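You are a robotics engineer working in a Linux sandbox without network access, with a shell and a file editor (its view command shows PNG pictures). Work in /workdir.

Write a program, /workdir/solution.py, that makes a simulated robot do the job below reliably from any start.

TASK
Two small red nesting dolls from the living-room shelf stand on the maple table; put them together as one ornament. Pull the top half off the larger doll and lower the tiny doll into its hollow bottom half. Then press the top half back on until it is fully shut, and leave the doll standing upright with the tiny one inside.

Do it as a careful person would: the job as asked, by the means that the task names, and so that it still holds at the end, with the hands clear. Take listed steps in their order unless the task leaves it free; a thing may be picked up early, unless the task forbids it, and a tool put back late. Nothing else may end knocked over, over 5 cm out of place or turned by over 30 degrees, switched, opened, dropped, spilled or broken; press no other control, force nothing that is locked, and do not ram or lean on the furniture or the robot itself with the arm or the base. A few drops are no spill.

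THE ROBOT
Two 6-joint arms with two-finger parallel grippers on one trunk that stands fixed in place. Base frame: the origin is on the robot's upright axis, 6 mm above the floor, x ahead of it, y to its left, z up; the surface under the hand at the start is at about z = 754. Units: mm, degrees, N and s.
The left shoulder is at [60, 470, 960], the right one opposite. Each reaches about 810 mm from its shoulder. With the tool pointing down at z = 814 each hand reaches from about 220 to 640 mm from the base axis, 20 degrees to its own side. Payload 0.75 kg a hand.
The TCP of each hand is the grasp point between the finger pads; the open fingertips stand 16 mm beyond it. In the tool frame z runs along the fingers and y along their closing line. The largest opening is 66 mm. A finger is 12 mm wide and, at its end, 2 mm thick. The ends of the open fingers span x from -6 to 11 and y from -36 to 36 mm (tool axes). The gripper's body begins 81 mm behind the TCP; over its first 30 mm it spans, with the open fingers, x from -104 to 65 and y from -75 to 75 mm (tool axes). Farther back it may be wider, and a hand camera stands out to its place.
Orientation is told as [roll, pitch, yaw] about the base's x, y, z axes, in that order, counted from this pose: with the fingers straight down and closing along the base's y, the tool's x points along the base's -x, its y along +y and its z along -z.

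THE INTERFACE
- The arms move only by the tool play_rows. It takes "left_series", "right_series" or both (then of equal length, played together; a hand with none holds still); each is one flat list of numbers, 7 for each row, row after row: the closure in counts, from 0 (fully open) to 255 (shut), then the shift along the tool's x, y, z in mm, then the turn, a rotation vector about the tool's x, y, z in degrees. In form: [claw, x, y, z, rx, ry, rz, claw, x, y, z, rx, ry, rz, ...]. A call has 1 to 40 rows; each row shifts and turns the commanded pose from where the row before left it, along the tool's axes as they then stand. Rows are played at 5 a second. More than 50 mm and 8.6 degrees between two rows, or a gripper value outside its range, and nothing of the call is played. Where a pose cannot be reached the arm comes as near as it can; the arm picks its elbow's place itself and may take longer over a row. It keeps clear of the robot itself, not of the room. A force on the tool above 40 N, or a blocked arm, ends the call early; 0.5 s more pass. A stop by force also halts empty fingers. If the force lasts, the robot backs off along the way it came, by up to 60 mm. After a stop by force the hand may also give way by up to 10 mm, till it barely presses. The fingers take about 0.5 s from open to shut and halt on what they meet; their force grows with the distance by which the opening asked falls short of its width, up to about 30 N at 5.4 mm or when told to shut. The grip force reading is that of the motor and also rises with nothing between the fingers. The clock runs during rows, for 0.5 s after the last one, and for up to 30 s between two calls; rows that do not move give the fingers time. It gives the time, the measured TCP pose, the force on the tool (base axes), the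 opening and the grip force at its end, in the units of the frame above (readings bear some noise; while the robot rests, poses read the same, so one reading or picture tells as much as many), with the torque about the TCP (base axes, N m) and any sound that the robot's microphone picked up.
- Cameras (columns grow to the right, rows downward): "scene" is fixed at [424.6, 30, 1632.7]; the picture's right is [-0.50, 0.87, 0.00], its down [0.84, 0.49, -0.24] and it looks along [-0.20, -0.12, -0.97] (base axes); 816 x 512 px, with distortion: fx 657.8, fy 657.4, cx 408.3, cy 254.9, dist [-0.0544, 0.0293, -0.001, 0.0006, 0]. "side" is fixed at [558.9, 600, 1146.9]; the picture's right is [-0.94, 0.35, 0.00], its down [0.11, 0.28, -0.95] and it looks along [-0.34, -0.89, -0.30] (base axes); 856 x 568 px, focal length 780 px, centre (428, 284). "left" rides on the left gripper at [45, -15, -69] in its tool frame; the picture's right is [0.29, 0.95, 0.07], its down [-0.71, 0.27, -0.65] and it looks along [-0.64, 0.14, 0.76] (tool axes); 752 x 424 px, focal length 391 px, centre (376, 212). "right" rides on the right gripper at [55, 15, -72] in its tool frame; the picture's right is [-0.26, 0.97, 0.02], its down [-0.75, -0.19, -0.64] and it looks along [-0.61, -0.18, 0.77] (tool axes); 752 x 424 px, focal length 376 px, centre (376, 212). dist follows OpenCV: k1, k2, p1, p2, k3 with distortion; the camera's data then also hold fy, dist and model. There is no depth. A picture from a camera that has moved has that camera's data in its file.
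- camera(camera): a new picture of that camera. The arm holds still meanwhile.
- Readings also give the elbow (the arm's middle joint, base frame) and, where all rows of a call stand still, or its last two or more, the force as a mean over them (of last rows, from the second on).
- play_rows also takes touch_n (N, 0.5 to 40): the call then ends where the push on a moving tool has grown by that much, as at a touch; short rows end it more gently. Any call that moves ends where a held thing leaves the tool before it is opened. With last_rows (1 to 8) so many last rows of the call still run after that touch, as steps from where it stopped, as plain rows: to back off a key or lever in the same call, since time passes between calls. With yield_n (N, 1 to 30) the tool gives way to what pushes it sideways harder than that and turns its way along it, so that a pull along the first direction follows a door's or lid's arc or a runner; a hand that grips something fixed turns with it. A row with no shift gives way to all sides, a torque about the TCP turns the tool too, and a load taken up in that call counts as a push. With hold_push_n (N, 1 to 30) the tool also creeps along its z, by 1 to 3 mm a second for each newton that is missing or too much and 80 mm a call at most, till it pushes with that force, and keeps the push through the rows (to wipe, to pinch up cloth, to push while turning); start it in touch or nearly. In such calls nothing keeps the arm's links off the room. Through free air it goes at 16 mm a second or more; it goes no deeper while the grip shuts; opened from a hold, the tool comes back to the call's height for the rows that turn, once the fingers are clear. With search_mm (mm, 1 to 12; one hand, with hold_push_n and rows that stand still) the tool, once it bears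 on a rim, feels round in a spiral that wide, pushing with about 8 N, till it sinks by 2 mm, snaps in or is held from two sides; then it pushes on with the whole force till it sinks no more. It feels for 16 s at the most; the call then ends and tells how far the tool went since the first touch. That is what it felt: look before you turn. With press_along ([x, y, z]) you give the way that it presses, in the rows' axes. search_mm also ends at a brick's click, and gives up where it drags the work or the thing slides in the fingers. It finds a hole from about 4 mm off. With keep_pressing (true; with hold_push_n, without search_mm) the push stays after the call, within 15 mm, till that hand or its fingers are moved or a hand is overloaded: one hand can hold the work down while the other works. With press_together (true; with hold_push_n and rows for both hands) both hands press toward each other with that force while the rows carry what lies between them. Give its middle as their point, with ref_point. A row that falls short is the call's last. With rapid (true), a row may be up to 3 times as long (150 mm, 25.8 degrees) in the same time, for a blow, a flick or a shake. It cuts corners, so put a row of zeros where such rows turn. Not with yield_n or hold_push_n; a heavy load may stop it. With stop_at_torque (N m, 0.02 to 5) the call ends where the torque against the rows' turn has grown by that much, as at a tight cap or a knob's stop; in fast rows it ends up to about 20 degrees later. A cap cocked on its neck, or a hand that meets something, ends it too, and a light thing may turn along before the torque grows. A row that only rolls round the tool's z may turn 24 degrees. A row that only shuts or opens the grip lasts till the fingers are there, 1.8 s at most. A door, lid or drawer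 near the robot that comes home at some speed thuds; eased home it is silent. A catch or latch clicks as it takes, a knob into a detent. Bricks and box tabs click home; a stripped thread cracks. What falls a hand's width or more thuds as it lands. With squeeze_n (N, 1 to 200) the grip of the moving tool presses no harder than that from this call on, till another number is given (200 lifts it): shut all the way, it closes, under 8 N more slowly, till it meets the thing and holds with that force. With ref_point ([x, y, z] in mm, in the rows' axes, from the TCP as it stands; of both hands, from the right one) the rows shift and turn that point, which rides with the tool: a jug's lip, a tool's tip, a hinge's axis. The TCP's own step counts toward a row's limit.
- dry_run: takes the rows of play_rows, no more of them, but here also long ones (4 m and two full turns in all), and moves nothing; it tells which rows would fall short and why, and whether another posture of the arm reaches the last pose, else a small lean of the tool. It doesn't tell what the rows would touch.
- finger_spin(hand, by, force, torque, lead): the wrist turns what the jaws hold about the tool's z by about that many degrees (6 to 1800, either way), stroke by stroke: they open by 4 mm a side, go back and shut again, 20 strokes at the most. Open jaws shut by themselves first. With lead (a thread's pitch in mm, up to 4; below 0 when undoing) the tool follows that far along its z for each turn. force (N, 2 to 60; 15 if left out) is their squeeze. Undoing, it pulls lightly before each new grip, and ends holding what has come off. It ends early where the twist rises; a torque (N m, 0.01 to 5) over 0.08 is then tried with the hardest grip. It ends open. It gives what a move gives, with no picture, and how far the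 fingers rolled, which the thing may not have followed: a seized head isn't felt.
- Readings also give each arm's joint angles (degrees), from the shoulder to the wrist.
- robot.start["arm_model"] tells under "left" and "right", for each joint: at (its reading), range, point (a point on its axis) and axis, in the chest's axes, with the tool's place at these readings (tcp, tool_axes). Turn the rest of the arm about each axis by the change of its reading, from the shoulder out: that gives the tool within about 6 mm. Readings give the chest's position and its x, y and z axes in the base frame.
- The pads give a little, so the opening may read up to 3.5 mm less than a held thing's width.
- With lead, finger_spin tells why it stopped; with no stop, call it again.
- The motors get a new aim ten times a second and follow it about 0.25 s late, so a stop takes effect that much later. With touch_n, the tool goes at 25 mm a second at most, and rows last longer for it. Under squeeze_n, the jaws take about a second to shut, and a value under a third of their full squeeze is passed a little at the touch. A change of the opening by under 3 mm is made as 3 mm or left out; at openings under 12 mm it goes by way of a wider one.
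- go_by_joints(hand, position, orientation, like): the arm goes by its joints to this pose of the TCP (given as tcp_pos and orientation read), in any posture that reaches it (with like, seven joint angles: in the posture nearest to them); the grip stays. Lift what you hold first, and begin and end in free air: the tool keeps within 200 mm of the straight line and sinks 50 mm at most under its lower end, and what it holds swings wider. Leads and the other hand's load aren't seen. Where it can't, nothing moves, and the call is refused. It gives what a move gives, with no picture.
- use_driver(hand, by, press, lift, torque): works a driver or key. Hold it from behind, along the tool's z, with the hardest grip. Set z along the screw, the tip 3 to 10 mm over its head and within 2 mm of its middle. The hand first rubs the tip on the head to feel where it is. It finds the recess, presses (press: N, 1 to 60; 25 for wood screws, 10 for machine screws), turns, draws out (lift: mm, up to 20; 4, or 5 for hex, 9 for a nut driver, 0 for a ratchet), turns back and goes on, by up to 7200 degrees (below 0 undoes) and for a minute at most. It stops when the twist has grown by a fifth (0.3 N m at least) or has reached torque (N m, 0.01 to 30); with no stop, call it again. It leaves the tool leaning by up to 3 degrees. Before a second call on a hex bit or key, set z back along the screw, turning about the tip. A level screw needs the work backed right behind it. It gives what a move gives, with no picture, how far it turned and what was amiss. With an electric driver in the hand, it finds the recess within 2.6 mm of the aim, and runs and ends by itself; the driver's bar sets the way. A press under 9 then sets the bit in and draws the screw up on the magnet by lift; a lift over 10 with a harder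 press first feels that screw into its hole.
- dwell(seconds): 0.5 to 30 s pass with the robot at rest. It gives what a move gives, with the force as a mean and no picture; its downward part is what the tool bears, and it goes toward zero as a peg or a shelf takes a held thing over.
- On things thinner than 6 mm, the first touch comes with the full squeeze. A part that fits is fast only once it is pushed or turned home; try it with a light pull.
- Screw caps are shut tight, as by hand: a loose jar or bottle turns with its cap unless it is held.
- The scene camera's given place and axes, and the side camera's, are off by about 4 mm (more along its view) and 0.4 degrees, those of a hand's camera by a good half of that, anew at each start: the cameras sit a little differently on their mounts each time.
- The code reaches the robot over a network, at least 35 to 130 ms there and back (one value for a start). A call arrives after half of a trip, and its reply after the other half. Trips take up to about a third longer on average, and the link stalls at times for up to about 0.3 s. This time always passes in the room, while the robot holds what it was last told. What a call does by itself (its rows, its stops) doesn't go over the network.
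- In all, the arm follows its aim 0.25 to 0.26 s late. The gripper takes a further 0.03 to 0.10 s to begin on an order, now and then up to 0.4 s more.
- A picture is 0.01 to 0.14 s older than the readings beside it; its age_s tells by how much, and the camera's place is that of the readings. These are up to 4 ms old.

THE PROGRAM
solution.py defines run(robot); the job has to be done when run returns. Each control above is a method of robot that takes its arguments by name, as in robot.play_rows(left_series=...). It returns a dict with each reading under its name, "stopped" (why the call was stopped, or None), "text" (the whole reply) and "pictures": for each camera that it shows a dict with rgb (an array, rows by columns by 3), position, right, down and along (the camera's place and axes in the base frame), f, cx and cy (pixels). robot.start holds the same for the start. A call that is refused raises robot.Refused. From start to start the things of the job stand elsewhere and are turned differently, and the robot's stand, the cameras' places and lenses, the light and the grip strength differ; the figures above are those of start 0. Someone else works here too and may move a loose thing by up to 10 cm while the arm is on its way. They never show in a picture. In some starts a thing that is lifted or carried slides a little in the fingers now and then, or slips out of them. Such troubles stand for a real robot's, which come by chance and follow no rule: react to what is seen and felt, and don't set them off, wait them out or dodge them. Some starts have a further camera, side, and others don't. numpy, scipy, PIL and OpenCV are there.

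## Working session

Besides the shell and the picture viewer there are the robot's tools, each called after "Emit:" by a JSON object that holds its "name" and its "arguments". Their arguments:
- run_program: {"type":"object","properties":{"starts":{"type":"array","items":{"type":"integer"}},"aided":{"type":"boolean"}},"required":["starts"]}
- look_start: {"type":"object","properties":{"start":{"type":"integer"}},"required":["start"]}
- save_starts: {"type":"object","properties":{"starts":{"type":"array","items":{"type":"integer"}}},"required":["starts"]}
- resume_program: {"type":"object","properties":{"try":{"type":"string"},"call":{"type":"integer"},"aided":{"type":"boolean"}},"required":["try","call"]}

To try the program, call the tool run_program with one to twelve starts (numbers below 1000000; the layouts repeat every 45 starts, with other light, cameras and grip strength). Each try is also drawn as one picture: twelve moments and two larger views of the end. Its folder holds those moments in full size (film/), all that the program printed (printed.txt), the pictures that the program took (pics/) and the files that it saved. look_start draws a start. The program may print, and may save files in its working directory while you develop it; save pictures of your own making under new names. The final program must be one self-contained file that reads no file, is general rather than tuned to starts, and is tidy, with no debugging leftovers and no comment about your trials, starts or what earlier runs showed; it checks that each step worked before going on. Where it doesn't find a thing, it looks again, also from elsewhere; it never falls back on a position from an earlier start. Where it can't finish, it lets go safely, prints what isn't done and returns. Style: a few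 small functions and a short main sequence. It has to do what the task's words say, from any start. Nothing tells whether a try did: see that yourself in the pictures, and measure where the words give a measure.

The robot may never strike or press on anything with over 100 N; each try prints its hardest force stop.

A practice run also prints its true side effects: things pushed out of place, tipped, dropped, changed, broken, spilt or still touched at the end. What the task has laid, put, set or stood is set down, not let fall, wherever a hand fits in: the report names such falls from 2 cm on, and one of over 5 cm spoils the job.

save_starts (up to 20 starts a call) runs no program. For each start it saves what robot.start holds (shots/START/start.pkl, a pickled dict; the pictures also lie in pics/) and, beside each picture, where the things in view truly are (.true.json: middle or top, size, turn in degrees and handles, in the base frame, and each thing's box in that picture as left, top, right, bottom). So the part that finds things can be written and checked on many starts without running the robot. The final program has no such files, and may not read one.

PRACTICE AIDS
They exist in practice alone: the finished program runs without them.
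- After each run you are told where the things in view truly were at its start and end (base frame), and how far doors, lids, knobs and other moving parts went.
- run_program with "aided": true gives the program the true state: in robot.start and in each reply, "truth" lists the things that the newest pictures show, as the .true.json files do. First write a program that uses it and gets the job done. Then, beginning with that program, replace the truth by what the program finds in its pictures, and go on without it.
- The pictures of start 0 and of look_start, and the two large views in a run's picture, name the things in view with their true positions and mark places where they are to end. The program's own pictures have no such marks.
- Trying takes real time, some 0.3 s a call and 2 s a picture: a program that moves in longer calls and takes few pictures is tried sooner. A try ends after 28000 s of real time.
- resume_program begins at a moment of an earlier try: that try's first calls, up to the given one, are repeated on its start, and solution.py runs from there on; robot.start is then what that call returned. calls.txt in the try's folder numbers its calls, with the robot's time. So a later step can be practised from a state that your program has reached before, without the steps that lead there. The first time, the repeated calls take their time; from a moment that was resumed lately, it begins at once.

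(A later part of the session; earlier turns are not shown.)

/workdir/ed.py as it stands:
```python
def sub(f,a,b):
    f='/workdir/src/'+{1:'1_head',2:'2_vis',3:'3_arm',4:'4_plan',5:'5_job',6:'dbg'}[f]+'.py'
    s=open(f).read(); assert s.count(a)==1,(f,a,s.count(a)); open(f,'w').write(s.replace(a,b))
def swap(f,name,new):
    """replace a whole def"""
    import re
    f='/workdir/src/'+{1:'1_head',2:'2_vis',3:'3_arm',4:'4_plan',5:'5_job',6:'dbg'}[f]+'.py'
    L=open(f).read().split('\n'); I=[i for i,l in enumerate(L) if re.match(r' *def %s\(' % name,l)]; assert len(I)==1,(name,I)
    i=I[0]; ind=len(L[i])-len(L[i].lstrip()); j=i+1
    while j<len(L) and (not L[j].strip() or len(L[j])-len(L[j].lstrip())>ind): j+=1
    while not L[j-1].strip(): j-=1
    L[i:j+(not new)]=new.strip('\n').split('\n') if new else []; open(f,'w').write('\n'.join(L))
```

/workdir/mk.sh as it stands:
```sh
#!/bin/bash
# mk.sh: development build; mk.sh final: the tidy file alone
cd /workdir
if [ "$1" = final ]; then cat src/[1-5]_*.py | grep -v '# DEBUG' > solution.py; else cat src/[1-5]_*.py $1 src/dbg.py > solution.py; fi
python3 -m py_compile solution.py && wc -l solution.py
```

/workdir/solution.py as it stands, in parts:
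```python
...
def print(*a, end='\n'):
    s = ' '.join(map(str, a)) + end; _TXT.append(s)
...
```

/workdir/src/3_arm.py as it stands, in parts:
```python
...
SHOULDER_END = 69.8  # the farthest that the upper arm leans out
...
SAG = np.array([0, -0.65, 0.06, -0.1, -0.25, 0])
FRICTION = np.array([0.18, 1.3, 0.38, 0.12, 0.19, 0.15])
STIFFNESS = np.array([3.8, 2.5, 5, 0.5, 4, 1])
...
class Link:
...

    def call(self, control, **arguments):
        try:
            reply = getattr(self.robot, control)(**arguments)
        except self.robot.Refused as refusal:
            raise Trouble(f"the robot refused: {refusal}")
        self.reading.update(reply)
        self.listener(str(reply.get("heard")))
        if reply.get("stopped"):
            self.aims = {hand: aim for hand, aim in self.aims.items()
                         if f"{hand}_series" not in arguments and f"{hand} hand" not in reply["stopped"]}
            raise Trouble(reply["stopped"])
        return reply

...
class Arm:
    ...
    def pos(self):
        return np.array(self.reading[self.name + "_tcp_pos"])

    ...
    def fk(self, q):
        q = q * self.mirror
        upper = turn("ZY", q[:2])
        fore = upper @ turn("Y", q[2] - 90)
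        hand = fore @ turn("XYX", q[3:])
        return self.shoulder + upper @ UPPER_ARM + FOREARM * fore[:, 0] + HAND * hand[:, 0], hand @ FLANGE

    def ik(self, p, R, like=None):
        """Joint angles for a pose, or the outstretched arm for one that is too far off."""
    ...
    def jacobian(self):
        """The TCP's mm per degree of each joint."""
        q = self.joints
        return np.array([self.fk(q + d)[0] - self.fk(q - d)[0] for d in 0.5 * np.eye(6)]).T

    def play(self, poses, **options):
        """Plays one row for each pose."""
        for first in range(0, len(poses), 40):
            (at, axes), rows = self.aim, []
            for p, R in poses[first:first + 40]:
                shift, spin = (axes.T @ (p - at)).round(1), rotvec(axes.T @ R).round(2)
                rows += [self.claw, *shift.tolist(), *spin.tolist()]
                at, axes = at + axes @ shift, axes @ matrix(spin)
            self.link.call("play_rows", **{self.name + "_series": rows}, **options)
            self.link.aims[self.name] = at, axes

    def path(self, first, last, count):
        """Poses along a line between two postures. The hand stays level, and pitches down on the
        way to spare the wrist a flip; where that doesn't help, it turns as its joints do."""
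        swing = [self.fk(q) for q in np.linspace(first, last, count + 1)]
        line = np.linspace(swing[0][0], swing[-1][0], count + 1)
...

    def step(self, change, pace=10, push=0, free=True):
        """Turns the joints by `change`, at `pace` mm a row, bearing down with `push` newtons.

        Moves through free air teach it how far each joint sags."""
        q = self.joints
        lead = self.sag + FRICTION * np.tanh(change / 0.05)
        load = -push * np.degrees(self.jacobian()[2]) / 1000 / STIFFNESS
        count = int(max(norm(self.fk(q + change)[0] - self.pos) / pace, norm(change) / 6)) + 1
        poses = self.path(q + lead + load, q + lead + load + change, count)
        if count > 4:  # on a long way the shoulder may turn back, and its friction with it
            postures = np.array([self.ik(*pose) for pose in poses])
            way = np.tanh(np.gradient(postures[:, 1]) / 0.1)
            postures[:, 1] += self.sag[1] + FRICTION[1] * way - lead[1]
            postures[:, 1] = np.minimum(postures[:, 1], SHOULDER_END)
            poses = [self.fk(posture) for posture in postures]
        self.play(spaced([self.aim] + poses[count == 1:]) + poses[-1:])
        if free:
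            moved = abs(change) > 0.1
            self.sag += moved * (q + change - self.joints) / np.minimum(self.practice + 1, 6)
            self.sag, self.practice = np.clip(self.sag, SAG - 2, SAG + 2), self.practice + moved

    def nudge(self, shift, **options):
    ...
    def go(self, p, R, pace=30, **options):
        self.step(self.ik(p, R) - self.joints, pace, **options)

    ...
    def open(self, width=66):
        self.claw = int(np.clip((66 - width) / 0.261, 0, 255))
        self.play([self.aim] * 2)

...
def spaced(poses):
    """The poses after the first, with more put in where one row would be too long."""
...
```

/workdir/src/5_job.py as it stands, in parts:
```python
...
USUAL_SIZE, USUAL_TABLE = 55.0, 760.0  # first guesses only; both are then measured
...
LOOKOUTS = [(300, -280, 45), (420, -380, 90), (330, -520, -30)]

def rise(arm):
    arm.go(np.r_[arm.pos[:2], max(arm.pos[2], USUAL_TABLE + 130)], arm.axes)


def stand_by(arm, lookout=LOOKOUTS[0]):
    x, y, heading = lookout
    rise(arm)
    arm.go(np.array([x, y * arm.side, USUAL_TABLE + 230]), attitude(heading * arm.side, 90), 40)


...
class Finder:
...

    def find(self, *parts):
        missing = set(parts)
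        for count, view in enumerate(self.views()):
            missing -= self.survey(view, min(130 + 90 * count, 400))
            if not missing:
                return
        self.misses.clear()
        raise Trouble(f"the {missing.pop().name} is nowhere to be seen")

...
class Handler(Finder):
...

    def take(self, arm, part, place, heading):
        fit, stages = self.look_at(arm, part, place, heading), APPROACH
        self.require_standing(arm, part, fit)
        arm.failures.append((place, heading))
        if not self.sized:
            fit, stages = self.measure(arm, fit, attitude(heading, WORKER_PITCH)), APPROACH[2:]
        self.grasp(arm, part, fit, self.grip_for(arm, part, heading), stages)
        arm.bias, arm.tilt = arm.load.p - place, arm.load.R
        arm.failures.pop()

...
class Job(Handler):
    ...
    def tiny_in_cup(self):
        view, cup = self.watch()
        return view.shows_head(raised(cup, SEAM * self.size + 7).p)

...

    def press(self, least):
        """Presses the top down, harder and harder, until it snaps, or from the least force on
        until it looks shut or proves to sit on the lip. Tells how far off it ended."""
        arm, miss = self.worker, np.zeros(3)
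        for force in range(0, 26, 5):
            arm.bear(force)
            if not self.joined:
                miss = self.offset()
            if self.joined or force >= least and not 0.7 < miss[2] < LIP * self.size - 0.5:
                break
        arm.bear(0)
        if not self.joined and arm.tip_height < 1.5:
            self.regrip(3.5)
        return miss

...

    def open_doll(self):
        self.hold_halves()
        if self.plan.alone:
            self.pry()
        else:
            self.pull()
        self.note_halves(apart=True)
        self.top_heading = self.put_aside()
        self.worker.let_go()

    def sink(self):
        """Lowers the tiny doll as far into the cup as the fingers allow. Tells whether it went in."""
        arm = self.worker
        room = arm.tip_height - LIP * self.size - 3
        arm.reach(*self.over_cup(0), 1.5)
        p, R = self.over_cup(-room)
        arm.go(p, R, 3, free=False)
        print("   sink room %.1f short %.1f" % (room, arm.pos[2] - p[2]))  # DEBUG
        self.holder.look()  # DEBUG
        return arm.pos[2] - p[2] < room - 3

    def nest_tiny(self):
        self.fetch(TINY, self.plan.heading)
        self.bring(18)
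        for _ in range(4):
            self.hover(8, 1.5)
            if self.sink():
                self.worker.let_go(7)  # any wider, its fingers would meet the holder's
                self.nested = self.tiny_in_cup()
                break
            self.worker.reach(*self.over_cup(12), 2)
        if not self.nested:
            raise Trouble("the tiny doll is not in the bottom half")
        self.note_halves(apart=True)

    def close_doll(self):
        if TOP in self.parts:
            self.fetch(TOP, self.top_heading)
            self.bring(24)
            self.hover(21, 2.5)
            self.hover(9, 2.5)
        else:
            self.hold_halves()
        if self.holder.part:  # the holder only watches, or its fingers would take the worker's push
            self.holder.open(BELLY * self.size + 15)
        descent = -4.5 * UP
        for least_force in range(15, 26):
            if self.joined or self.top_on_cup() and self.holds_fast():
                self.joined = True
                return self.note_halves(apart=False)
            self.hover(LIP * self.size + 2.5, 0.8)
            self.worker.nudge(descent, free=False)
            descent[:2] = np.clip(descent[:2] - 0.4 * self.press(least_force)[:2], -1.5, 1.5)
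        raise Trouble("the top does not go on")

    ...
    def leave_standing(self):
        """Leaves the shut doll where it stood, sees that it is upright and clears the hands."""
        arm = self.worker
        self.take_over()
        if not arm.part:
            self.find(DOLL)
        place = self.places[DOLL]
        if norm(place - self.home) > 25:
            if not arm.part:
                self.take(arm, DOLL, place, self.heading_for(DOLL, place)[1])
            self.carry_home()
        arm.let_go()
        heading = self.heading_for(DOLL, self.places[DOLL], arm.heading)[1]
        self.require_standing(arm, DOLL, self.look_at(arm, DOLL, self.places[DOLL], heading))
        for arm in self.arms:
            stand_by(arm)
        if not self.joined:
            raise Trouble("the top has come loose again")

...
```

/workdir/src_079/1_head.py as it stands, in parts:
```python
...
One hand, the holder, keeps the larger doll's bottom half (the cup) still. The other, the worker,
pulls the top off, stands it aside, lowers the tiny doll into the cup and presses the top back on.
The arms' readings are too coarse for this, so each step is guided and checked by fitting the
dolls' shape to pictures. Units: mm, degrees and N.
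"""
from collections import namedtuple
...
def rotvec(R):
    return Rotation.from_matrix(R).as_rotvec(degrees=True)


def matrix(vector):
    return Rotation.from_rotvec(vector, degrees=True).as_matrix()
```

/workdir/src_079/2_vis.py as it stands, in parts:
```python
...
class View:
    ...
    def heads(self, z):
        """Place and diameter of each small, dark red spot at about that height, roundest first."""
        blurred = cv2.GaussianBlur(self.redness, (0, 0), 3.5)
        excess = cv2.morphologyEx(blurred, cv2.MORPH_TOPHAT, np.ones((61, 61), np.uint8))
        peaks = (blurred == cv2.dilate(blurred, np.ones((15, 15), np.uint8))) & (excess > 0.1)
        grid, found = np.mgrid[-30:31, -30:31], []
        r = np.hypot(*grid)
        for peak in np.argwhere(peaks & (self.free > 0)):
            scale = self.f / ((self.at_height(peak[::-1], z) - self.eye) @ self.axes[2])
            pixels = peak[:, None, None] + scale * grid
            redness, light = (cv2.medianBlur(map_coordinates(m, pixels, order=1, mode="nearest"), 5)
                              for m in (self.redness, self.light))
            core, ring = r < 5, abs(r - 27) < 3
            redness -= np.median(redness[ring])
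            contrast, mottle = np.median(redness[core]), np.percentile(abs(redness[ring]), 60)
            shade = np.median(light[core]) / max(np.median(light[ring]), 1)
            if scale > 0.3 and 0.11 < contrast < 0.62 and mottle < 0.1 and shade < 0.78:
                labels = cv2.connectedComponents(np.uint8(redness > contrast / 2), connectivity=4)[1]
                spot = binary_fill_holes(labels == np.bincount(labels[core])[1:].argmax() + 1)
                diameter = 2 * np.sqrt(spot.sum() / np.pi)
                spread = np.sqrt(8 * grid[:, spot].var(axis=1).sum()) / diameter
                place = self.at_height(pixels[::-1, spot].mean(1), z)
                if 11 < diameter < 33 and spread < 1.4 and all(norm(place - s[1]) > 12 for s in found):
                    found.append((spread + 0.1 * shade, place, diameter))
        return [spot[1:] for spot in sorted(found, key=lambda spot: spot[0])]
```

```bash
cd /workdir && ./L 82.187 'caliper right 29.1' 42; ./L 82.201 'sink room' 14
```

```text
 caliper right 29.1 H 52.1
 . r 45.0 [499.5 86.7 787.6] w 47.1 F [-14 -13 0]
 . pic 9 sec[503,92,777]/0 sma[436,24,781]/0 top[503,92,802]/0
 . fit larger doll 0.82 [501.3 90.8 758.5] moved [0.7 1.1 -0.9] tilt [-2.9 -2.2] H 52.1
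 . r 46.4 [499.5 86.7 787.6] w 47.1 F [-13 -14 -1]
 . r 47.8 [498.9 90.0 803.2] w 47.1 F [6 6 -10]
 . r 48.8 [498.8 89.5 802.8] w 47.1 F [-9 -10 0]
 . pic 10 sec[503,92,777]/0 sma[436,24,781]/0 top[503,92,802]/0
 . fit larger doll 0.76 [502.1 90.7 758.6] moved [0.9 -0.1 0.1] tilt [-2.2 -2.6] H 52.1
 . r 51.5 [499.5 90.5 806.0] w 26.8 F [-10 -9 1]
 light larger doll -2.3
 . r 52.8 [499.9 92.1 809.1] w 0.0 F [-2 -2 0]
Trouble: stopped in row 2 (right hand): the held thing left the tool; the commanded pose is now the measured one
 > recover
 . l 53.7 [351.2 226.2 1007.1] w 66.0 F [-2 1 -2]
 . l 56.1 [352.7 226.0 1041.8] w 66.0 F [-1 2 -9]
 . l 57.9 [352.5 226.3 1090.8] w 66.0 F [-13 9 -11]
 . l 58.8 [352.7 226.5 1091.3] w 66.0 F [-3 0 -4]
 . l 62.0 [300.9 282.3 997.7] w 66.0 F [11 -11 4]
 . pic 11 sec[490,67,777]/0 sma[436,24,781]/0 top[490,67,802]/0
 . r 63.2 [499.8 92.0 808.7] w 15.1 F [14 14 -1]
 . r 65.6 [493.5 75.2 840.8] w 15.1 F [22 23 -6]
 . r 67.3 [485.4 60.7 886.9] w 15.1 F [18 20 -7]
 . r 68.3 [485.7 60.2 892.7] w 15.1 F [12 10 -5]
 . r 72.7 [301.6 -279.3 997.8] w 15.1 F [11 9 1]
 > find larger doll tiny doll
 . pic 12 sec[490,67,777]/0 sma[436,24,781]/0 top[490,67,802]/0
 survey [429 27 14] [486 72 23] lar [486 71] tin [429 26]
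 plan 1.6 right [486.4 72.0 760.0] 75 -90
 > take right larger doll [486.4 72.0 760.0] 75
 . r 74.5 [301.2 -281.0 997.5] w 65.5 F [11 8 3]
 . r 78.4 [464.2 -3.6 855.5] w 65.5 F [-18 -18 0]
 . pic 13 sec[490,67,777]/0 sma[436,24,781]/0 top[490,67,802]/0
 . fit larger doll 0.78 [490.5 66.1 757.5] moved [4.2 -5.9 -2.5] tilt [-1.1 -2.2] H 52.1
 . r 80.0 [463.9 -3.6 855.9] w 47.6 F [-19 -19 0]
 . r 82.0 [477.8 35.0 829.9] w 47.6 F [-17 -19 4]
 . pic 14 sec[490,67,777]/0 sma[436,24,781]/0 top[490,67,802]/0
 . fit larger doll 0.87 [491.1 65.6 758.0] moved [0.6 -0.5 0.6] tilt [-1.3 -2.7] H 52.1
 . r 84.6 [486.7 61.1 802.3] w 47.6 F [0 1 6]
 . r 85.6 [487.4 61.5 804.4] w 47.6 F [-12 -11 0]
 . pic 15 sec[490,67,777]/0 sma[436,24,781]/0 top[490,67,802]/0
 . fit larger doll 0.79 [489.7 66.0 758.2] moved [-1.3 0.4 0.1] tilt [-1.6 -2.8] H 52.1
 sink room 13.1 short -0.5
 . pic 45 sec[524,-728,777]/3 sma[524,-730,794]/2 top[527,-641,778]/0
 . r 224.7 [515.0 -724.8 806.4] w 26.9 F [-1 -2 4]
 . r 227.1 [497.8 -726.1 837.3] w 26.9 F [12 -8 -10]
 . r 228.9 [479.2 -725.5 882.1] w 26.9 F [10 -6 -7]
 . pic 46 sec[524,-727,777]/0 sma[524,-727,785]/0 top[527,-641,778]/0
 . fit bottom half 0.00 [519.6 -726.5 757.4] moved [0.0 0.0 0.0] tilt [-2.4 1.4] H 59.8
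 head -0.01
Trouble: the tiny doll is not in the bottom half
 > recover
 . l 230.2 [300.7 275.8 995.6] w 65.9 F [10 -8 5]
 . l 232.6 [301.8 277.5 1033.4] w 65.9 F [-2 0 -10]
 . l 234.4 [302.2 279.9 1083.7] w 65.9 F [-2 0 -10]
 . l 235.4 [302.6 280.5 1083.8] w 65.9 F [-1 0 3]
```

```bash
cd /workdir && python3 - <<'E'
from ed import *
swap(3,'play','''
    def play(self, poses, **options):
        """Plays one row for each pose, as far as the arm gets."""
        for first in range(0, len(poses), 40):
            (at, axes), rows = self.aim, []
            for p, R in poses[first:first + 40]:
                shift, spin = (axes.T @ (p - at)).round(1), rotvec(axes.T @ R).round(2)
                rows += [self.claw, *shift.tolist(), *spin.tolist()]
                at, axes = at + axes @ shift, axes @ matrix(spin)
            reply = self.link.call("play_rows", **{self.name + "_series": rows}, **options)
            if "out of reach" in reply["text"]:
                self.link.aims[self.name] = None
                return
            self.link.aims[self.name] = at, axes
''')
swap(3,'step','''
    def step(self, change, pace=10, push=0, free=True):
        """Turns the joints by `change`, at `pace` mm a row, bearing down with `push` newtons.

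        Moves through free air teach it how far each joint sags."""
        q = self.joints
        lead = self.sag + FRICTION * np.tanh(change / 0.05)
        first = q + lead - push * np.degrees(self.jacobian()[2]) / 1000 / STIFFNESS
        count = int(max(norm(self.fk(q + change)[0] - self.pos) / pace, norm(change) / 6)) + 1
        postures = np.array([self.ik(*pose) for pose in self.path(first, first + change, count)])
        if count > 4:  # on a long way the shoulder may turn back, and its friction with it
            way = np.tanh(np.gradient(postures[:, 1]) / 0.1)
            postures[:, 1] += self.sag[1] + FRICTION[1] * way - lead[1]
        postures[:, 1] = np.minimum(postures[:, 1], SHOULDER_END)
        poses = [self.fk(posture) for posture in postures]
        self.play(spaced([self.aim] + poses[count == 1:]) + poses[-1:])
        moved, miss = abs(change) > 0.1, q + change - self.joints
        if free and abs(miss).max() < 8:
            self.sag += moved * miss / np.minimum(self.practice + 1, 6)
            self.sag, self.practice = np.clip(self.sag, SAG - 2, SAG + 2), self.practice + moved
''')
sub(5,'''                self.nested = self.tiny_in_cup()
                break''','''                self.worker.open()
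                self.nested = self.tiny_in_cup()
                break''')
E
./mk.sh; grep -h "light larger" runs/07[4-9]_*/log.txt runs/082_*/log.txt | awk '{print $NF}' | sort -n | uniq -c | tr '\n' ' '; grep -l "gripped the seam" runs/07[0-9]_*/log.txt | wc -l; ls -d runs/07[0-9]_* | wc -l
```

```text
1396 solution.py
      1 -2.3       1 -1.8       3 -1.6       2 -1.5       2 -1.4       1 -1.3       9 -1.2      10 -1.1       8 -1.0       4 -0.9      10 -0.8       9 -0.7       7 -0.6       1 -0.5       6 -0.4       7 -0.3       4 -0.2      11 0.0       5 0.2       4 0.3       4 0.4       1 0.5       3 0.6       1 1.0       1 1.1       1 1.6       1 3.1 2
68
```

```bash
cd /workdir && ./mk.sh final && awk 'length>110 {print NR": "length}' solution.py | tr '\n' ' '; python3 - <<'E'
import ast,re,collections
s=open('/workdir/solution.py').read(); t=ast.parse(s)
words=collections.Counter(re.findall(r'\w+',s))
defs=[n for n in ast.walk(t) if isinstance(n,(ast.FunctionDef,ast.ClassDef))]
print('\nunused defs',[n.name for n in defs if words[n.name]<2])
print('unused names',sorted({n.id for n in ast.walk(t) if isinstance(n,ast.Name) and words[n.id]<2}))
print('unused attrs',sorted({n.attr for n in ast.walk(t) if isinstance(n,ast.Attribute) and isinstance(n.ctx,ast.Store) and words[n.attr]<2}))
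f=[n for n in defs if isinstance(n,ast.FunctionDef)]
print(len(f),'functions; longest',sorted([(n.end_lineno-n.lineno+1,n.name) for n in f])[-10:])
print('no doc',[n.name for n in f if not ast.get_docstring(n) and n.end_lineno-n.lineno>6])
E
```

```text
1326 solution.py
627: 111 727: 112 808: 114 891: 116 972: 113 1023: 113 1046: 116 
unused defs ['run']
unused names ['dict', 'getattr', 'map', 'sorted', 'str', 'super']
unused attrs []
127 functions; longest [(19, 'close_doll'), (19, 'edges'), (19, 'step'), (21, 'pry'), (21, 'take_stock'), (22, 'look_at'), (23, 'run'), (24, 'hold_halves'), (25, 'heads'), (28, 'stand_up')]
no doc ['run', '__init__', 'call', '__init__', 'find', 'take', 'open_doll', 'nest_tiny', 'close_doll']
```

```bash
cd /workdir && python3 - <<'E'
from ed import *
sub(1,'''pulls the top off, stands it aside, lowers the tiny doll into the cup and presses the top back on.
The arms' readings are too coarse for this, so each step is guided and checked by fitting the
dolls' shape to pictures. Units: mm, degrees and N.''','''pulls the top off, stands it aside, lowers the tiny doll into the cup and presses the top back on.
Where only one arm reaches the dolls, the worker does all of this alone. The arms' readings are too
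coarse for the job, so each step is guided and checked by fitting the dolls' shape to pictures.
Units: mm, degrees and N.''')
sub(2,'''            core, ring = r < 5, abs(r - 27) < 3
            redness -= np.median(redness[ring])
            contrast, mottle = np.median(redness[core]), np.percentile(abs(redness[ring]), 60)
            shade = np.median(light[core]) / max(np.median(light[ring]), 1)''','''            core, border = r < 5, abs(r - 27) < 3
            redness -= np.median(redness[border])
            contrast, mottle = np.median(redness[core]), np.percentile(abs(redness[border]), 60)
            shade = np.median(light[core]) / max(np.median(light[border]), 1)''')
sub(5,'''def rise(arm):
    arm.go(np.r_[arm.pos[:2], max(arm.pos[2], USUAL_TABLE + 130)], arm.axes)


def stand_by(arm, lookout=LOOKOUTS[0]):
    x, y, heading = lookout
    rise(arm)
''','''def stand_by(arm, lookout=LOOKOUTS[0]):
    """Lifts a hand clear of the table and takes it aside."""
    x, y, heading = lookout
    arm.go(np.r_[arm.pos[:2], max(arm.pos[2], USUAL_TABLE + 130)], arm.axes)
''')
sub(5,'''    def find(self, *parts):
''','''    def find(self, *parts):
        """Looks, from more and more places, until each of these parts has been seen."""
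''')
sub(5,'''    def take(self, arm, part, place, heading):
''','''    def take(self, arm, part, place, heading):
        """Has an arm grip a part, and learns from it how the room appears to that arm."""
''')
sub(5,'''    def open_doll(self):
''','''    def open_doll(self):
        """Step 1: pulls the top off and stands it aside."""
''')
sub(5,'''    def nest_tiny(self):
''','''    def nest_tiny(self):
        """Step 2: lowers the tiny doll into the cup and sees that it is there."""
''')
sub(5,'''    def close_doll(self):
''','''    def close_doll(self):
        """Step 3: presses the top on until it has snapped home or is seen to hold fast."""
''')
sub(5,'"""Leaves the shut doll where','"""Step 4: leaves the shut doll where')
sub(3,'''    def call(self, control, **arguments):
''','''    def call(self, control, **arguments):
        """Works a control. After a stop, a hand's aim is the pose that it has reached."""
''')
# keep the helper ahead of the steps
s=open('src/5_job.py').read()
i=s.index('    def sink(self):'); j=s.index('    def nest_tiny(self):'); block=s[i:j]; s=s[:i]+s[j:]
s=s.replace('    def press(self, least):',block+'    def press(self, least):')
open('src/5_job.py','w').write(s)
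E
grep -n "rise(" src/*.py; ./mk.sh
```

```text
1400 solution.py
```

Emit:
{"name": "run_program", "arguments": {"starts": [140,147,148,149,150,151,152,153,154,155,157,158], "aided": true}}

```text
start 140: the program ran to its end; ended at 223 s after 182 calls; force stops 0; side effects: none; picture: runs/083_start140/film.png
truly, at the start (base frame, mm): second smallest nesting doll middle [446.0, 92.0, 780.0], turned 103.0 degrees; smallest nesting doll middle [366.0, 51.0, 785.0], turned 51.0 degrees; top of the second smallest nesting doll middle [446.0, 92.0, 808.0], turned 103.0 degrees; poetry book middle [632.0, -234.0, 798.0], turned 49.0 degrees; tea timer middle [637.0, 326.0, 828.0], turned 46.0 degrees; travel book middle [632.0, -234.0, 777.0], turned 62.0 degrees; tumbler middle [628.0, 419.0, 811.0], turned 40.0 degrees; mug middle [581.0, 539.0, 813.0], turned -163.0 degrees
truly, at the end (base frame, mm): second smallest nesting doll middle [443.0, 89.0, 780.0], turned 102.0 degrees; smallest nesting doll middle [443.0, 88.0, 789.0], turned 49.0 degrees; top of the second smallest nesting doll middle [443.0, 89.0, 808.0], turned 104.0 degrees; tea timer middle [637.0, 326.0, 828.0], turned 46.0 degrees; poetry book middle [632.0, -234.0, 798.0], turned 49.0 degrees; travel book middle [632.0, -234.0, 777.0], turned 62.0 degrees; tumbler middle [628.0, 419.0, 811.0], turned 40.0 degrees; mug middle [581.0, 539.0, 813.0], turned -163.0 degrees
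pop 70.6; snap 187.2; Done: the doll stands shut, with the tiny one inside.

start 147: the program ran to its end; ended at 410 s after 323 calls; force stops 0; side effects: none; picture: runs/083_start147/film.png
truly, at the start (base frame, mm): second smallest nesting doll middle [489.0, 116.0, 773.0], turned 109.0 degrees; smallest nesting doll middle [394.0, 46.0, 777.0], turned 174.0 degrees; top of the second smallest nesting doll middle [489.0, 116.0, 800.0], turned 109.0 degrees; poetry book middle [681.0, -175.0, 791.0], turned 127.0 degrees; travel book middle [681.0, -175.0, 770.0], turned 140.0 degrees
truly, at the end (base frame, mm): second smallest nesting doll middle [485.0, 114.0, 773.0], turned 100.0 degrees; smallest nesting doll middle [486.0, 114.0, 781.0], turned -156.0 degrees; top of the second smallest nesting doll middle [485.0, 114.0, 800.0], turned 104.0 degrees; tumbler middle [614.0, 457.0, 804.0], turned 101.0 degrees; tea timer middle [677.0, 296.0, 821.0], turned 142.0 degrees; poetry book middle [681.0, -175.0, 791.0], turned 127.0 degrees
pop 32.2; Trouble: the fingers have gripped the seam; snap 44.8; Trouble: the top half has slid in the right hand; pop 223.7; snap 378.3; Done: the doll stands shut, with the tiny one inside.

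start 148: the program ran to its end; ended at 213 s after 180 calls; force stops 0; side effects: none; picture: runs/083_start148/film.png
truly, at the start (base frame, mm): second smallest nesting doll middle [444.0, 98.0, 782.0], turned 77.0 degrees; smallest nesting doll middle [539.0, 112.0, 786.0], turned 110.0 degrees; top of the second smallest nesting doll middle [444.0, 98.0, 809.0], turned 77.0 degrees; poetry book middle [583.0, -210.0, 800.0], turned 117.0 degrees; travel book middle [583.0, -210.0, 779.0], turned 130.0 degrees; tumbler middle [541.0, 404.0, 813.0], turned 102.0 degrees
truly, at the end (base frame, mm): second smallest nesting doll middle [446.0, 97.0, 782.0], turned 76.0 degrees; smallest nesting doll middle [445.0, 99.0, 790.0], turned 113.0 degrees; top of the second smallest nesting doll middle [446.0, 97.0, 809.0], turned 77.0 degrees; tumbler middle [541.0, 404.0, 813.0], turned 102.0 degrees; poetry book middle [583.0, -210.0, 800.0], turned 117.0 degrees; travel book middle [583.0, -210.0, 779.0], turned 130.0 degrees
pop 65.9; snap 68.5; pop 72.3; snap 181.6; Done: the doll stands shut, with the tiny one inside.

start 149: the program ran to its end; ended at 270 s after 199 calls; force stops 0; side effects: none; picture: runs/083_start149/film.png
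truly, at the start (base frame, mm): second smallest nesting doll middle [409.0, 9.0, 768.0], turned 95.0 degrees; smallest nesting doll middle [451.0, -114.0, 772.0], turned 11.0 degrees; top of the second smallest nesting doll middle [409.0, 9.0, 794.0], turned 95.0 degrees; poetry book middle [510.0, -327.0, 788.0], turned 86.0 degrees; travel book middle [511.0, -327.0, 767.0], turned 99.0 degrees
truly, at the end (base frame, mm): second smallest nesting doll middle [411.0, 8.0, 768.0], turned 95.0 degrees; smallest nesting doll middle [410.0, 9.0, 776.0], turned 5.0 degrees; poetry book middle [510.0, -327.0, 788.0], turned 86.0 degrees; travel book middle [511.0, -327.0, 767.0], turned 99.0 degrees; top of the second smallest nesting doll middle [411.0, 8.0, 794.0], turned 96.0 degrees; tumbler middle [653.0, 309.0, 801.0], turned 107.0 degrees
pop 63.7; Trouble: the right camera does not show the tiny doll where it should be; snap 231.5; Done: the doll stands shut, with the tiny one inside.

start 150: the program ran to its end; ended at 767 s after 522 calls; force stops 1, the hardest at 40 N; side effects: none; picture: runs/083_start150/film.png
truly, at the start (base frame, mm): second smallest nesting doll middle [434.0, 47.0, 775.0], turned 80.0 degrees; smallest nesting doll middle [541.0, -31.0, 779.0], turned 167.0 degrees; top of the second smallest nesting doll middle [434.0, 47.0, 801.0], turned 80.0 degrees; poetry book middle [568.0, -276.0, 794.0], turned 65.0 degrees; travel book middle [568.0, -276.0, 773.0], turned 78.0 degrees; tumbler middle [570.0, 333.0, 807.0], turned 84.0 degrees; tea timer middle [705.0, 211.0, 823.0], turned 93.0 degrees; teaspoon middle [678.0, 382.0, 768.0], turned 59.0 degrees
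truly, at the end (base frame, mm): second smallest nesting doll middle [445.0, 45.0, 775.0], turned -62.0 degrees; smallest nesting doll middle [446.0, 43.0, 783.0], turned -90.0 degrees; poetry book middle [568.0, -276.0, 794.0], turned 65.0 degrees; tumbler middle [570.0, 333.0, 807.0], turned 84.0 degrees; top of the second smallest nesting doll middle [445.0, 45.0, 801.0], turned 42.0 degrees; travel book middle [568.0, -276.0, 773.0], turned 78.0 degrees; tea timer middle [705.0, 211.0, 823.0], turned 93.0 degrees
other arm); Trouble: stopped in row 2 (right hand): the held thing left the tool; pop 175.8; Trouble: stopped in row 7 (right hand): the held thing left the tool; Trouble: the top half had fallen over; Trouble: stopped in row 9 (left hand): the held thing left the tool; Trouble: the top half is nowhere to be seen; Trouble: the top half had fallen over; snap 714.4; Done: the doll stands shut, with the tiny one inside.

start 151: the program ran to its end; ended at 292 s after 230 calls; force stops 0; side effects: none; picture: runs/083_start151/film.png
truly, at the start (base frame, mm): second smallest nesting doll middle [431.0, 62.0, 782.0], turned 75.0 degrees; smallest nesting doll middle [417.0, -72.0, 786.0], turned -137.0 degrees; top of the second smallest nesting doll middle [431.0, 62.0, 809.0], turned 75.0 degrees; tumbler middle [521.0, 401.0, 813.0], turned 40.0 degrees; tea timer middle [668.0, 241.0, 830.0], turned 144.0 degrees
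truly, at the end (base frame, mm): second smallest nesting doll middle [427.0, 60.0, 782.0], turned 77.0 degrees; smallest nesting doll middle [426.0, 60.0, 790.0], turned -121.0 degrees; top of the second smallest nesting doll middle [427.0, 60.0, 809.0], turned 82.0 degrees; tumbler middle [521.0, 401.0, 813.0], turned 40.0 degrees; poetry book middle [601.0, -247.0, 800.0], turned 121.0 degrees; travel book middle [602.0, -247.0, 779.0], turned 134.0 degrees; tea timer middle [668.0, 241.0, 830.0], turned 144.0 degrees; mug middle [566.0, 559.0, 815.0], turned -161.0 degrees
pop 75.1; Trouble: stopped in row 5 (right hand): the held thing left the tool; snap 261.4; Done: the doll stands shut, with the tiny one inside.

start 152: the program ran to its end; ended at 243 s after 196 calls; force stops 0; side effects: none; picture: runs/083_start152/film.png
truly, at the start (base frame, mm): second smallest nesting doll middle [425.0, 39.0, 775.0], turned 86.0 degrees; smallest nesting doll middle [403.0, -132.0, 779.0], turned 102.0 degrees; top of the second smallest nesting doll middle [425.0, 39.0, 800.0], turned 86.0 degrees; poetry book middle [566.0, -289.0, 795.0], turned 137.0 degrees; travel book middle [566.0, -289.0, 774.0], turned 150.0 degrees
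truly, at the end (base frame, mm): second smallest nesting doll middle [428.0, 38.0, 775.0], turned 87.0 degrees; smallest nesting doll middle [429.0, 37.0, 783.0], turned 108.0 degrees; poetry book middle [566.0, -289.0, 795.0], turned 137.0 degrees; top of the second smallest nesting doll middle [428.0, 38.0, 800.0], turned 89.0 degrees; travel book middle [566.0, -289.0, 774.0], turned 150.0 degrees
pop 66.9; Trouble: the right camera does not show the tiny doll where it should be; snap 207.5; Done: the doll stands shut, with the tiny one inside.

start 153: the program ran to its end; ended at 296 s after 244 calls; force stops 0; side effects: none; picture: runs/083_start153/film.png
truly, at the start (base frame, mm): second smallest nesting doll middle [499.0, 42.0, 769.0], turned 70.0 degrees; smallest nesting doll middle [570.0, -145.0, 773.0], turned -91.0 degrees; top of the second smallest nesting doll middle [499.0, 42.0, 796.0], turned 70.0 degrees; poetry book middle [609.0, -285.0, 788.0], turned 62.0 degrees; travel book middle [609.0, -285.0, 767.0], turned 75.0 degrees; tumbler middle [596.0, 321.0, 801.0], turned 81.0 degrees
truly, at the end (base frame, mm): second smallest nesting doll middle [500.0, 42.0, 769.0], turned 70.0 degrees; smallest nesting doll middle [499.0, 42.0, 778.0], turned 65.0 degrees; tumbler middle [596.0, 321.0, 801.0], turned 81.0 degrees; top of the second smallest nesting doll middle [500.0, 42.0, 796.0], turned 69.0 degrees; poetry book middle [609.0, -285.0, 788.0], turned 62.0 degrees; travel book middle [609.0, -285.0, 767.0], turned 75.0 degrees; mug middle [640.0, 488.0, 802.0], turned 157.0 degrees
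pop 57.1; Trouble: the right camera does not show the tiny doll where it should be; Trouble: the tiny doll is nowhere to be seen; snap 266.0; Done: the doll stands shut, with the tiny one inside.

start 154: the program ran to its end; ended at 242 s after 198 calls; force stops 0; side effects: none; picture: runs/083_start154/film.png
truly, at the start (base frame, mm): second smallest nesting doll middle [440.0, 101.0, 773.0], turned 69.0 degrees; smallest nesting doll middle [382.0, -66.0, 778.0], turned -86.0 degrees; top of the second smallest nesting doll middle [440.0, 101.0, 801.0], turned 69.0 degrees; tea timer middle [640.0, 259.0, 821.0], turned 50.0 degrees; tumbler middle [567.0, 438.0, 804.0], turned 109.0 degrees; sugar bowl lid middle [756.0, 383.0, 834.0], turned 87.0 degrees; mug middle [592.0, 551.0, 806.0], turned 154.0 degrees; sugar bowl middle [756.0, 383.0, 791.0], turned 87.0 degrees
truly, at the end (base frame, mm): second smallest nesting doll middle [435.0, 101.0, 773.0], turned 69.0 degrees; smallest nesting doll middle [435.0, 100.0, 782.0], turned -85.0 degrees; top of the second smallest nesting doll middle [435.0, 101.0, 801.0], turned 68.0 degrees; tumbler middle [567.0, 438.0, 804.0], turned 109.0 degrees; poetry book middle [620.0, -250.0, 791.0], turned 68.0 degrees; tea timer middle [640.0, 259.0, 821.0], turned 50.0 degrees; travel book middle [620.0, -250.0, 770.0], turned 81.0 degrees; napkin middle [588.0, -497.0, 760.0], its own corners [[694.0, -593.0, 759.0], [694.0, -587.0, 760.0], [687.0, -589.0, 761.0], [684.0, -592.0, 762.0]], 26% lying open
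pop 84.7; snap 211.5; Done: the doll stands shut, with the tiny one inside.

start 155: the program ran to its end; ended at 221 s after 190 calls; force stops 0; side effects: none; picture: runs/083_start155/film.png
truly, at the start (base frame, mm): second smallest nesting doll middle [409.0, 63.0, 767.0], turned 80.0 degrees; smallest nesting doll middle [394.0, -34.0, 771.0], turned 129.0 degrees; top of the second smallest nesting doll middle [409.0, 63.0, 792.0], turned 80.0 degrees; poetry book middle [540.0, -228.0, 787.0], turned 72.0 degrees; travel book middle [541.0, -228.0, 766.0], turned 85.0 degrees; tumbler middle [559.0, 320.0, 800.0], turned 89.0 degrees; tea timer middle [684.0, 244.0, 816.0], turned 89.0 degrees
truly, at the end (base frame, mm): second smallest nesting doll middle [405.0, 63.0, 767.0], turned 91.0 degrees; smallest nesting doll middle [406.0, 63.0, 775.0], turned 150.0 degrees; top of the second smallest nesting doll middle [405.0, 63.0, 792.0], turned 79.0 degrees; poetry book middle [540.0, -228.0, 787.0], turned 72.0 degrees; travel book middle [541.0, -228.0, 766.0], turned 85.0 degrees; tumbler middle [559.0, 320.0, 800.0], turned 89.0 degrees; mug middle [552.0, 494.0, 801.0], turned 145.0 degrees; tea timer middle [684.0, 244.0, 816.0], turned 89.0 degrees; napkin middle [574.0, -524.0, 756.0], its own corners [[680.0, -620.0, 754.0], [680.0, -614.0, 756.0], [672.0, -616.0, 757.0], [669.0, -619.0, 758.0]], 26% lying open
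pop 65.5; snap 190.6; Done: the doll stands shut, with the tiny one inside.

start 157: the program ran to its end; ended at 227 s after 193 calls; force stops 0; side effects: none; picture: runs/083_start157/film.png
truly, at the start (base frame, mm): second smallest nesting doll middle [420.0, 55.0, 771.0], turned 73.0 degrees; smallest nesting doll middle [322.0, 37.0, 775.0], turned -53.0 degrees; top of the second smallest nesting doll middle [420.0, 55.0, 796.0], turned 73.0 degrees; tumbler middle [516.0, 339.0, 804.0], turned 88.0 degrees; tea timer middle [605.0, 262.0, 821.0], turned 136.0 degrees; poetry book middle [577.0, -204.0, 791.0], turned 39.0 degrees; travel book middle [577.0, -205.0, 770.0], turned 52.0 degrees; teaspoon middle [641.0, 370.0, 765.0], turned 103.0 degrees
truly, at the end (base frame, mm): second smallest nesting doll middle [425.0, 53.0, 771.0], turned 72.0 degrees; smallest nesting doll middle [425.0, 53.0, 779.0], turned -64.0 degrees; tumbler middle [516.0, 339.0, 804.0], turned 88.0 degrees; top of the second smallest nesting doll middle [425.0, 53.0, 796.0], turned 70.0 degrees; poetry book middle [577.0, -204.0, 791.0], turned 39.0 degrees; tea timer middle [605.0, 262.0, 821.0], turned 136.0 degrees; travel book middle [577.0, -205.0, 770.0], turned 52.0 degrees; teaspoon middle [641.0, 370.0, 765.0], turned 103.0 degrees
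pop 58.0; Done: the doll stands shut, with the tiny one inside.

start 158: the program ran to its end; ended at 226 s after 177 calls; force stops 0; side effects: none; picture: runs/083_start158/film.png
truly, at the start (base frame, mm): second smallest nesting doll middle [423.0, 10.0, 776.0], turned 77.0 degrees; smallest nesting doll middle [548.0, -16.0, 780.0], turned 49.0 degrees; top of the second smallest nesting doll middle [423.0, 10.0, 801.0], turned 77.0 degrees; tumbler middle [562.0, 296.0, 809.0], turned 134.0 degrees; tea timer middle [655.0, 160.0, 825.0], turned 84.0 degrees; poetry book middle [546.0, -313.0, 796.0], turned 85.0 degrees; travel book middle [546.0, -313.0, 775.0], turned 98.0 degrees
truly, at the end (base frame, mm): second smallest nesting doll middle [424.0, 9.0, 776.0], turned 76.0 degrees; smallest nesting doll middle [423.0, 9.0, 784.0], turned 48.0 degrees; poetry book middle [546.0, -313.0, 796.0], turned 85.0 degrees; travel book middle [546.0, -313.0, 775.0], turned 98.0 degrees; tumbler middle [562.0, 296.0, 809.0], turned 134.0 degrees; top of the second smallest nesting doll middle [424.0, 9.0, 801.0], turned 73.0 degrees; mug middle [630.0, 402.0, 810.0], turned -102.0 degrees; tea timer middle [655.0, 160.0, 825.0], turned 84.0 degrees
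pop 72.6; snap 195.1; Done: the doll stands shut, with the tiny one inside.
```

```bash
cd /workdir && ./L 83.150 | grep -v '^ H \|> carry\|> hover' | head -60; echo; ./L 83.147 | head -42
```

```text
 > find tiny doll larger doll
 survey [432 45 26] [534 -31 17] [460 -293 14] [486 -269 16] tin [534 -31] lar [431 45]
 plan 1.8 right [431.7 45.4 760.0] 80 -85
 > take right larger doll [431.7 45.4 760.0] 80
 caliper right 31.6 H 56.4
 caliper right 31.6 H 56.4
 light larger doll -2.4
 took H 56.4 w 28.6 bias [-2.4 3.1 -2.7]
 > take left larger doll [431.7 45.4 760.0] -85
 light larger doll 0.4
 took H 56.4 w 31.3 bias [7.3 7.2 0.4]
 > pull
Trouble: stopped in row 5 (right hand): the force on the tool passed its limit at 40 N (the readings are from after the stop) (hand on the other arm); the commanded pose is now the measured 
 > recover
Trouble: stopped in row 2 (right hand): the held thing left the tool; the commanded pose is now the measured one
 > recover
 > find tiny doll larger doll
 survey [534 -31 17] [449 5 26] tin [534 -31] lar [449 4]
 plan 1.8 right [449.1 4.8 760.0] 80 -85
 > take right larger doll [449.1 4.8 760.0] 80
 light larger doll -1.3
 took H 56.4 w 29.6 bias [-1.4 3.6 -1.8]
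 > take left larger doll [449.1 4.8 760.0] -85
 light larger doll 0.0
 took H 56.4 w 30.9 bias [9.9 5.1 1.4]
 > pull
 HEARD pop 175.8
 survey
 > set_down [353.7 0.4 760.0] 85
 > find tiny doll
 survey [346 6 24] [535 -31 17] tin [534 -31] top [345 6]
 > take right tiny doll [534.6 -31.4 760.0] 80
 light tiny doll -1.4
 took H 56.4 w 18.7 bias [4.2 2.3 -2.1]
 > bring 18
 sink room 12.7 short -0.3
 head 0.12
 > find top half
 survey [346 6 23] top [346 5]
 > take right top half [346.1 5.8 760.0] 85
 light top half -1.7
 took H 56.4 w 29.6 bias [7.8 3.7 0.6]
 > bring 24
Trouble: stopped in row 7 (right hand): the held thing left the tool; the commanded pose is now the measured one
 > recover
 > find top half
 survey [346 41 19] top [346 40]
 > take left top half [346.4 40.6 760.0] 35
 > stand_up top half
 lying 0.0 left 0 126 azimuth 93.83914511973065
 light top half -0.7
 > set_down [345.4 -45.2 760.0] 0
Trouble: the top half had fallen over
 > recover
 > find top half
 survey [348 -44 24] top [348 -43]
 > take left top half [348.3 -44.0 760.0] 5
 light top half -1.7
 took H 56.4 w 29.6 bias [7.4 2.0 -6.2]
 > take right bottom half [449.1 4.8 760.0] 80

 > find larger doll tiny doll
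 survey [489 127 24] [393 57 16] lar [488 127] tin [393 57]
 plan 6.4 right [488.9 127.4 760.0] 60 -105
 > take right larger doll [488.9 127.4 760.0] 60
 caliper right 31.9 H 57.0
 caliper right 31.5 H 56.3
 HEARD pop 32.2
 light larger doll -1.4
 took H 56.3 w 29.5 bias [-5.7 -8.2 2.1]
Trouble: the fingers have gripped the seam
 > recover
 HEARD snap 44.8
 > find larger doll tiny doll
 survey [394 57 16] [491 129 24] lar [491 129] tin [393 57]
 plan 7.2 right [491.3 129.0 760.0] 60 -105
 > take right larger doll [491.3 129.0 760.0] 60
 light larger doll -3.3
 took H 56.3 w 27.4 bias [-6.2 -7.3 1.8]
 > take left larger doll [491.3 129.0 760.0] -105
 light larger doll 0.7
 took H 56.3 w 31.6 bias [5.2 -7.9 4.5]
 > pull
Trouble: the top half has slid in the right hand
 > recover
 > set_down [488.9 127.4 760.0] 60
 > carry [482.7 120.1 761.8] 60 58
 > find larger doll tiny doll
 survey [393 57 16] [489 128 24] lar [488 128] tin [393 57]
 plan 6.6 right [488.6 128.2 760.0] 60 -105
 > take right larger doll [488.6 128.2 760.0] 60
 light larger doll -1.7
 took H 56.3 w 29.2 bias [-5.7 -7.6 1.8]
 > take left larger doll [488.6 128.2 760.0] -105
 light larger doll 0.7
 took H 56.3 w 31.6 bias [6.0 -8.4 4.8]
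 > pull
 H [-0.8 -2.2 0.7] [-1 0] 0.64 0.63 W [-3.2 -2.9 2.2] [-4 0] 0.80 0.66 = [-0.9 -0.6 0.8] sec[488,116,774]/0 sma[394,46,777]/0 top[488,115,801]/0
 HEARD pop 223.7
 H [3.3 5.4 25.1] [2 -1] 0.86 0.76 W [2.0 3.6 26.2] [1 -2] 0.97 0.82 = [3.2 5.0 25.4] sec[487,116,774]/0 sma[394,46,777]/0 top[490,120,826]/2
 survey [393 57 16] tin [393 57]
 > set_down [533.9 49.4 760.0] 60
 > carry [528.2 41.9 761.8] 60 48
```

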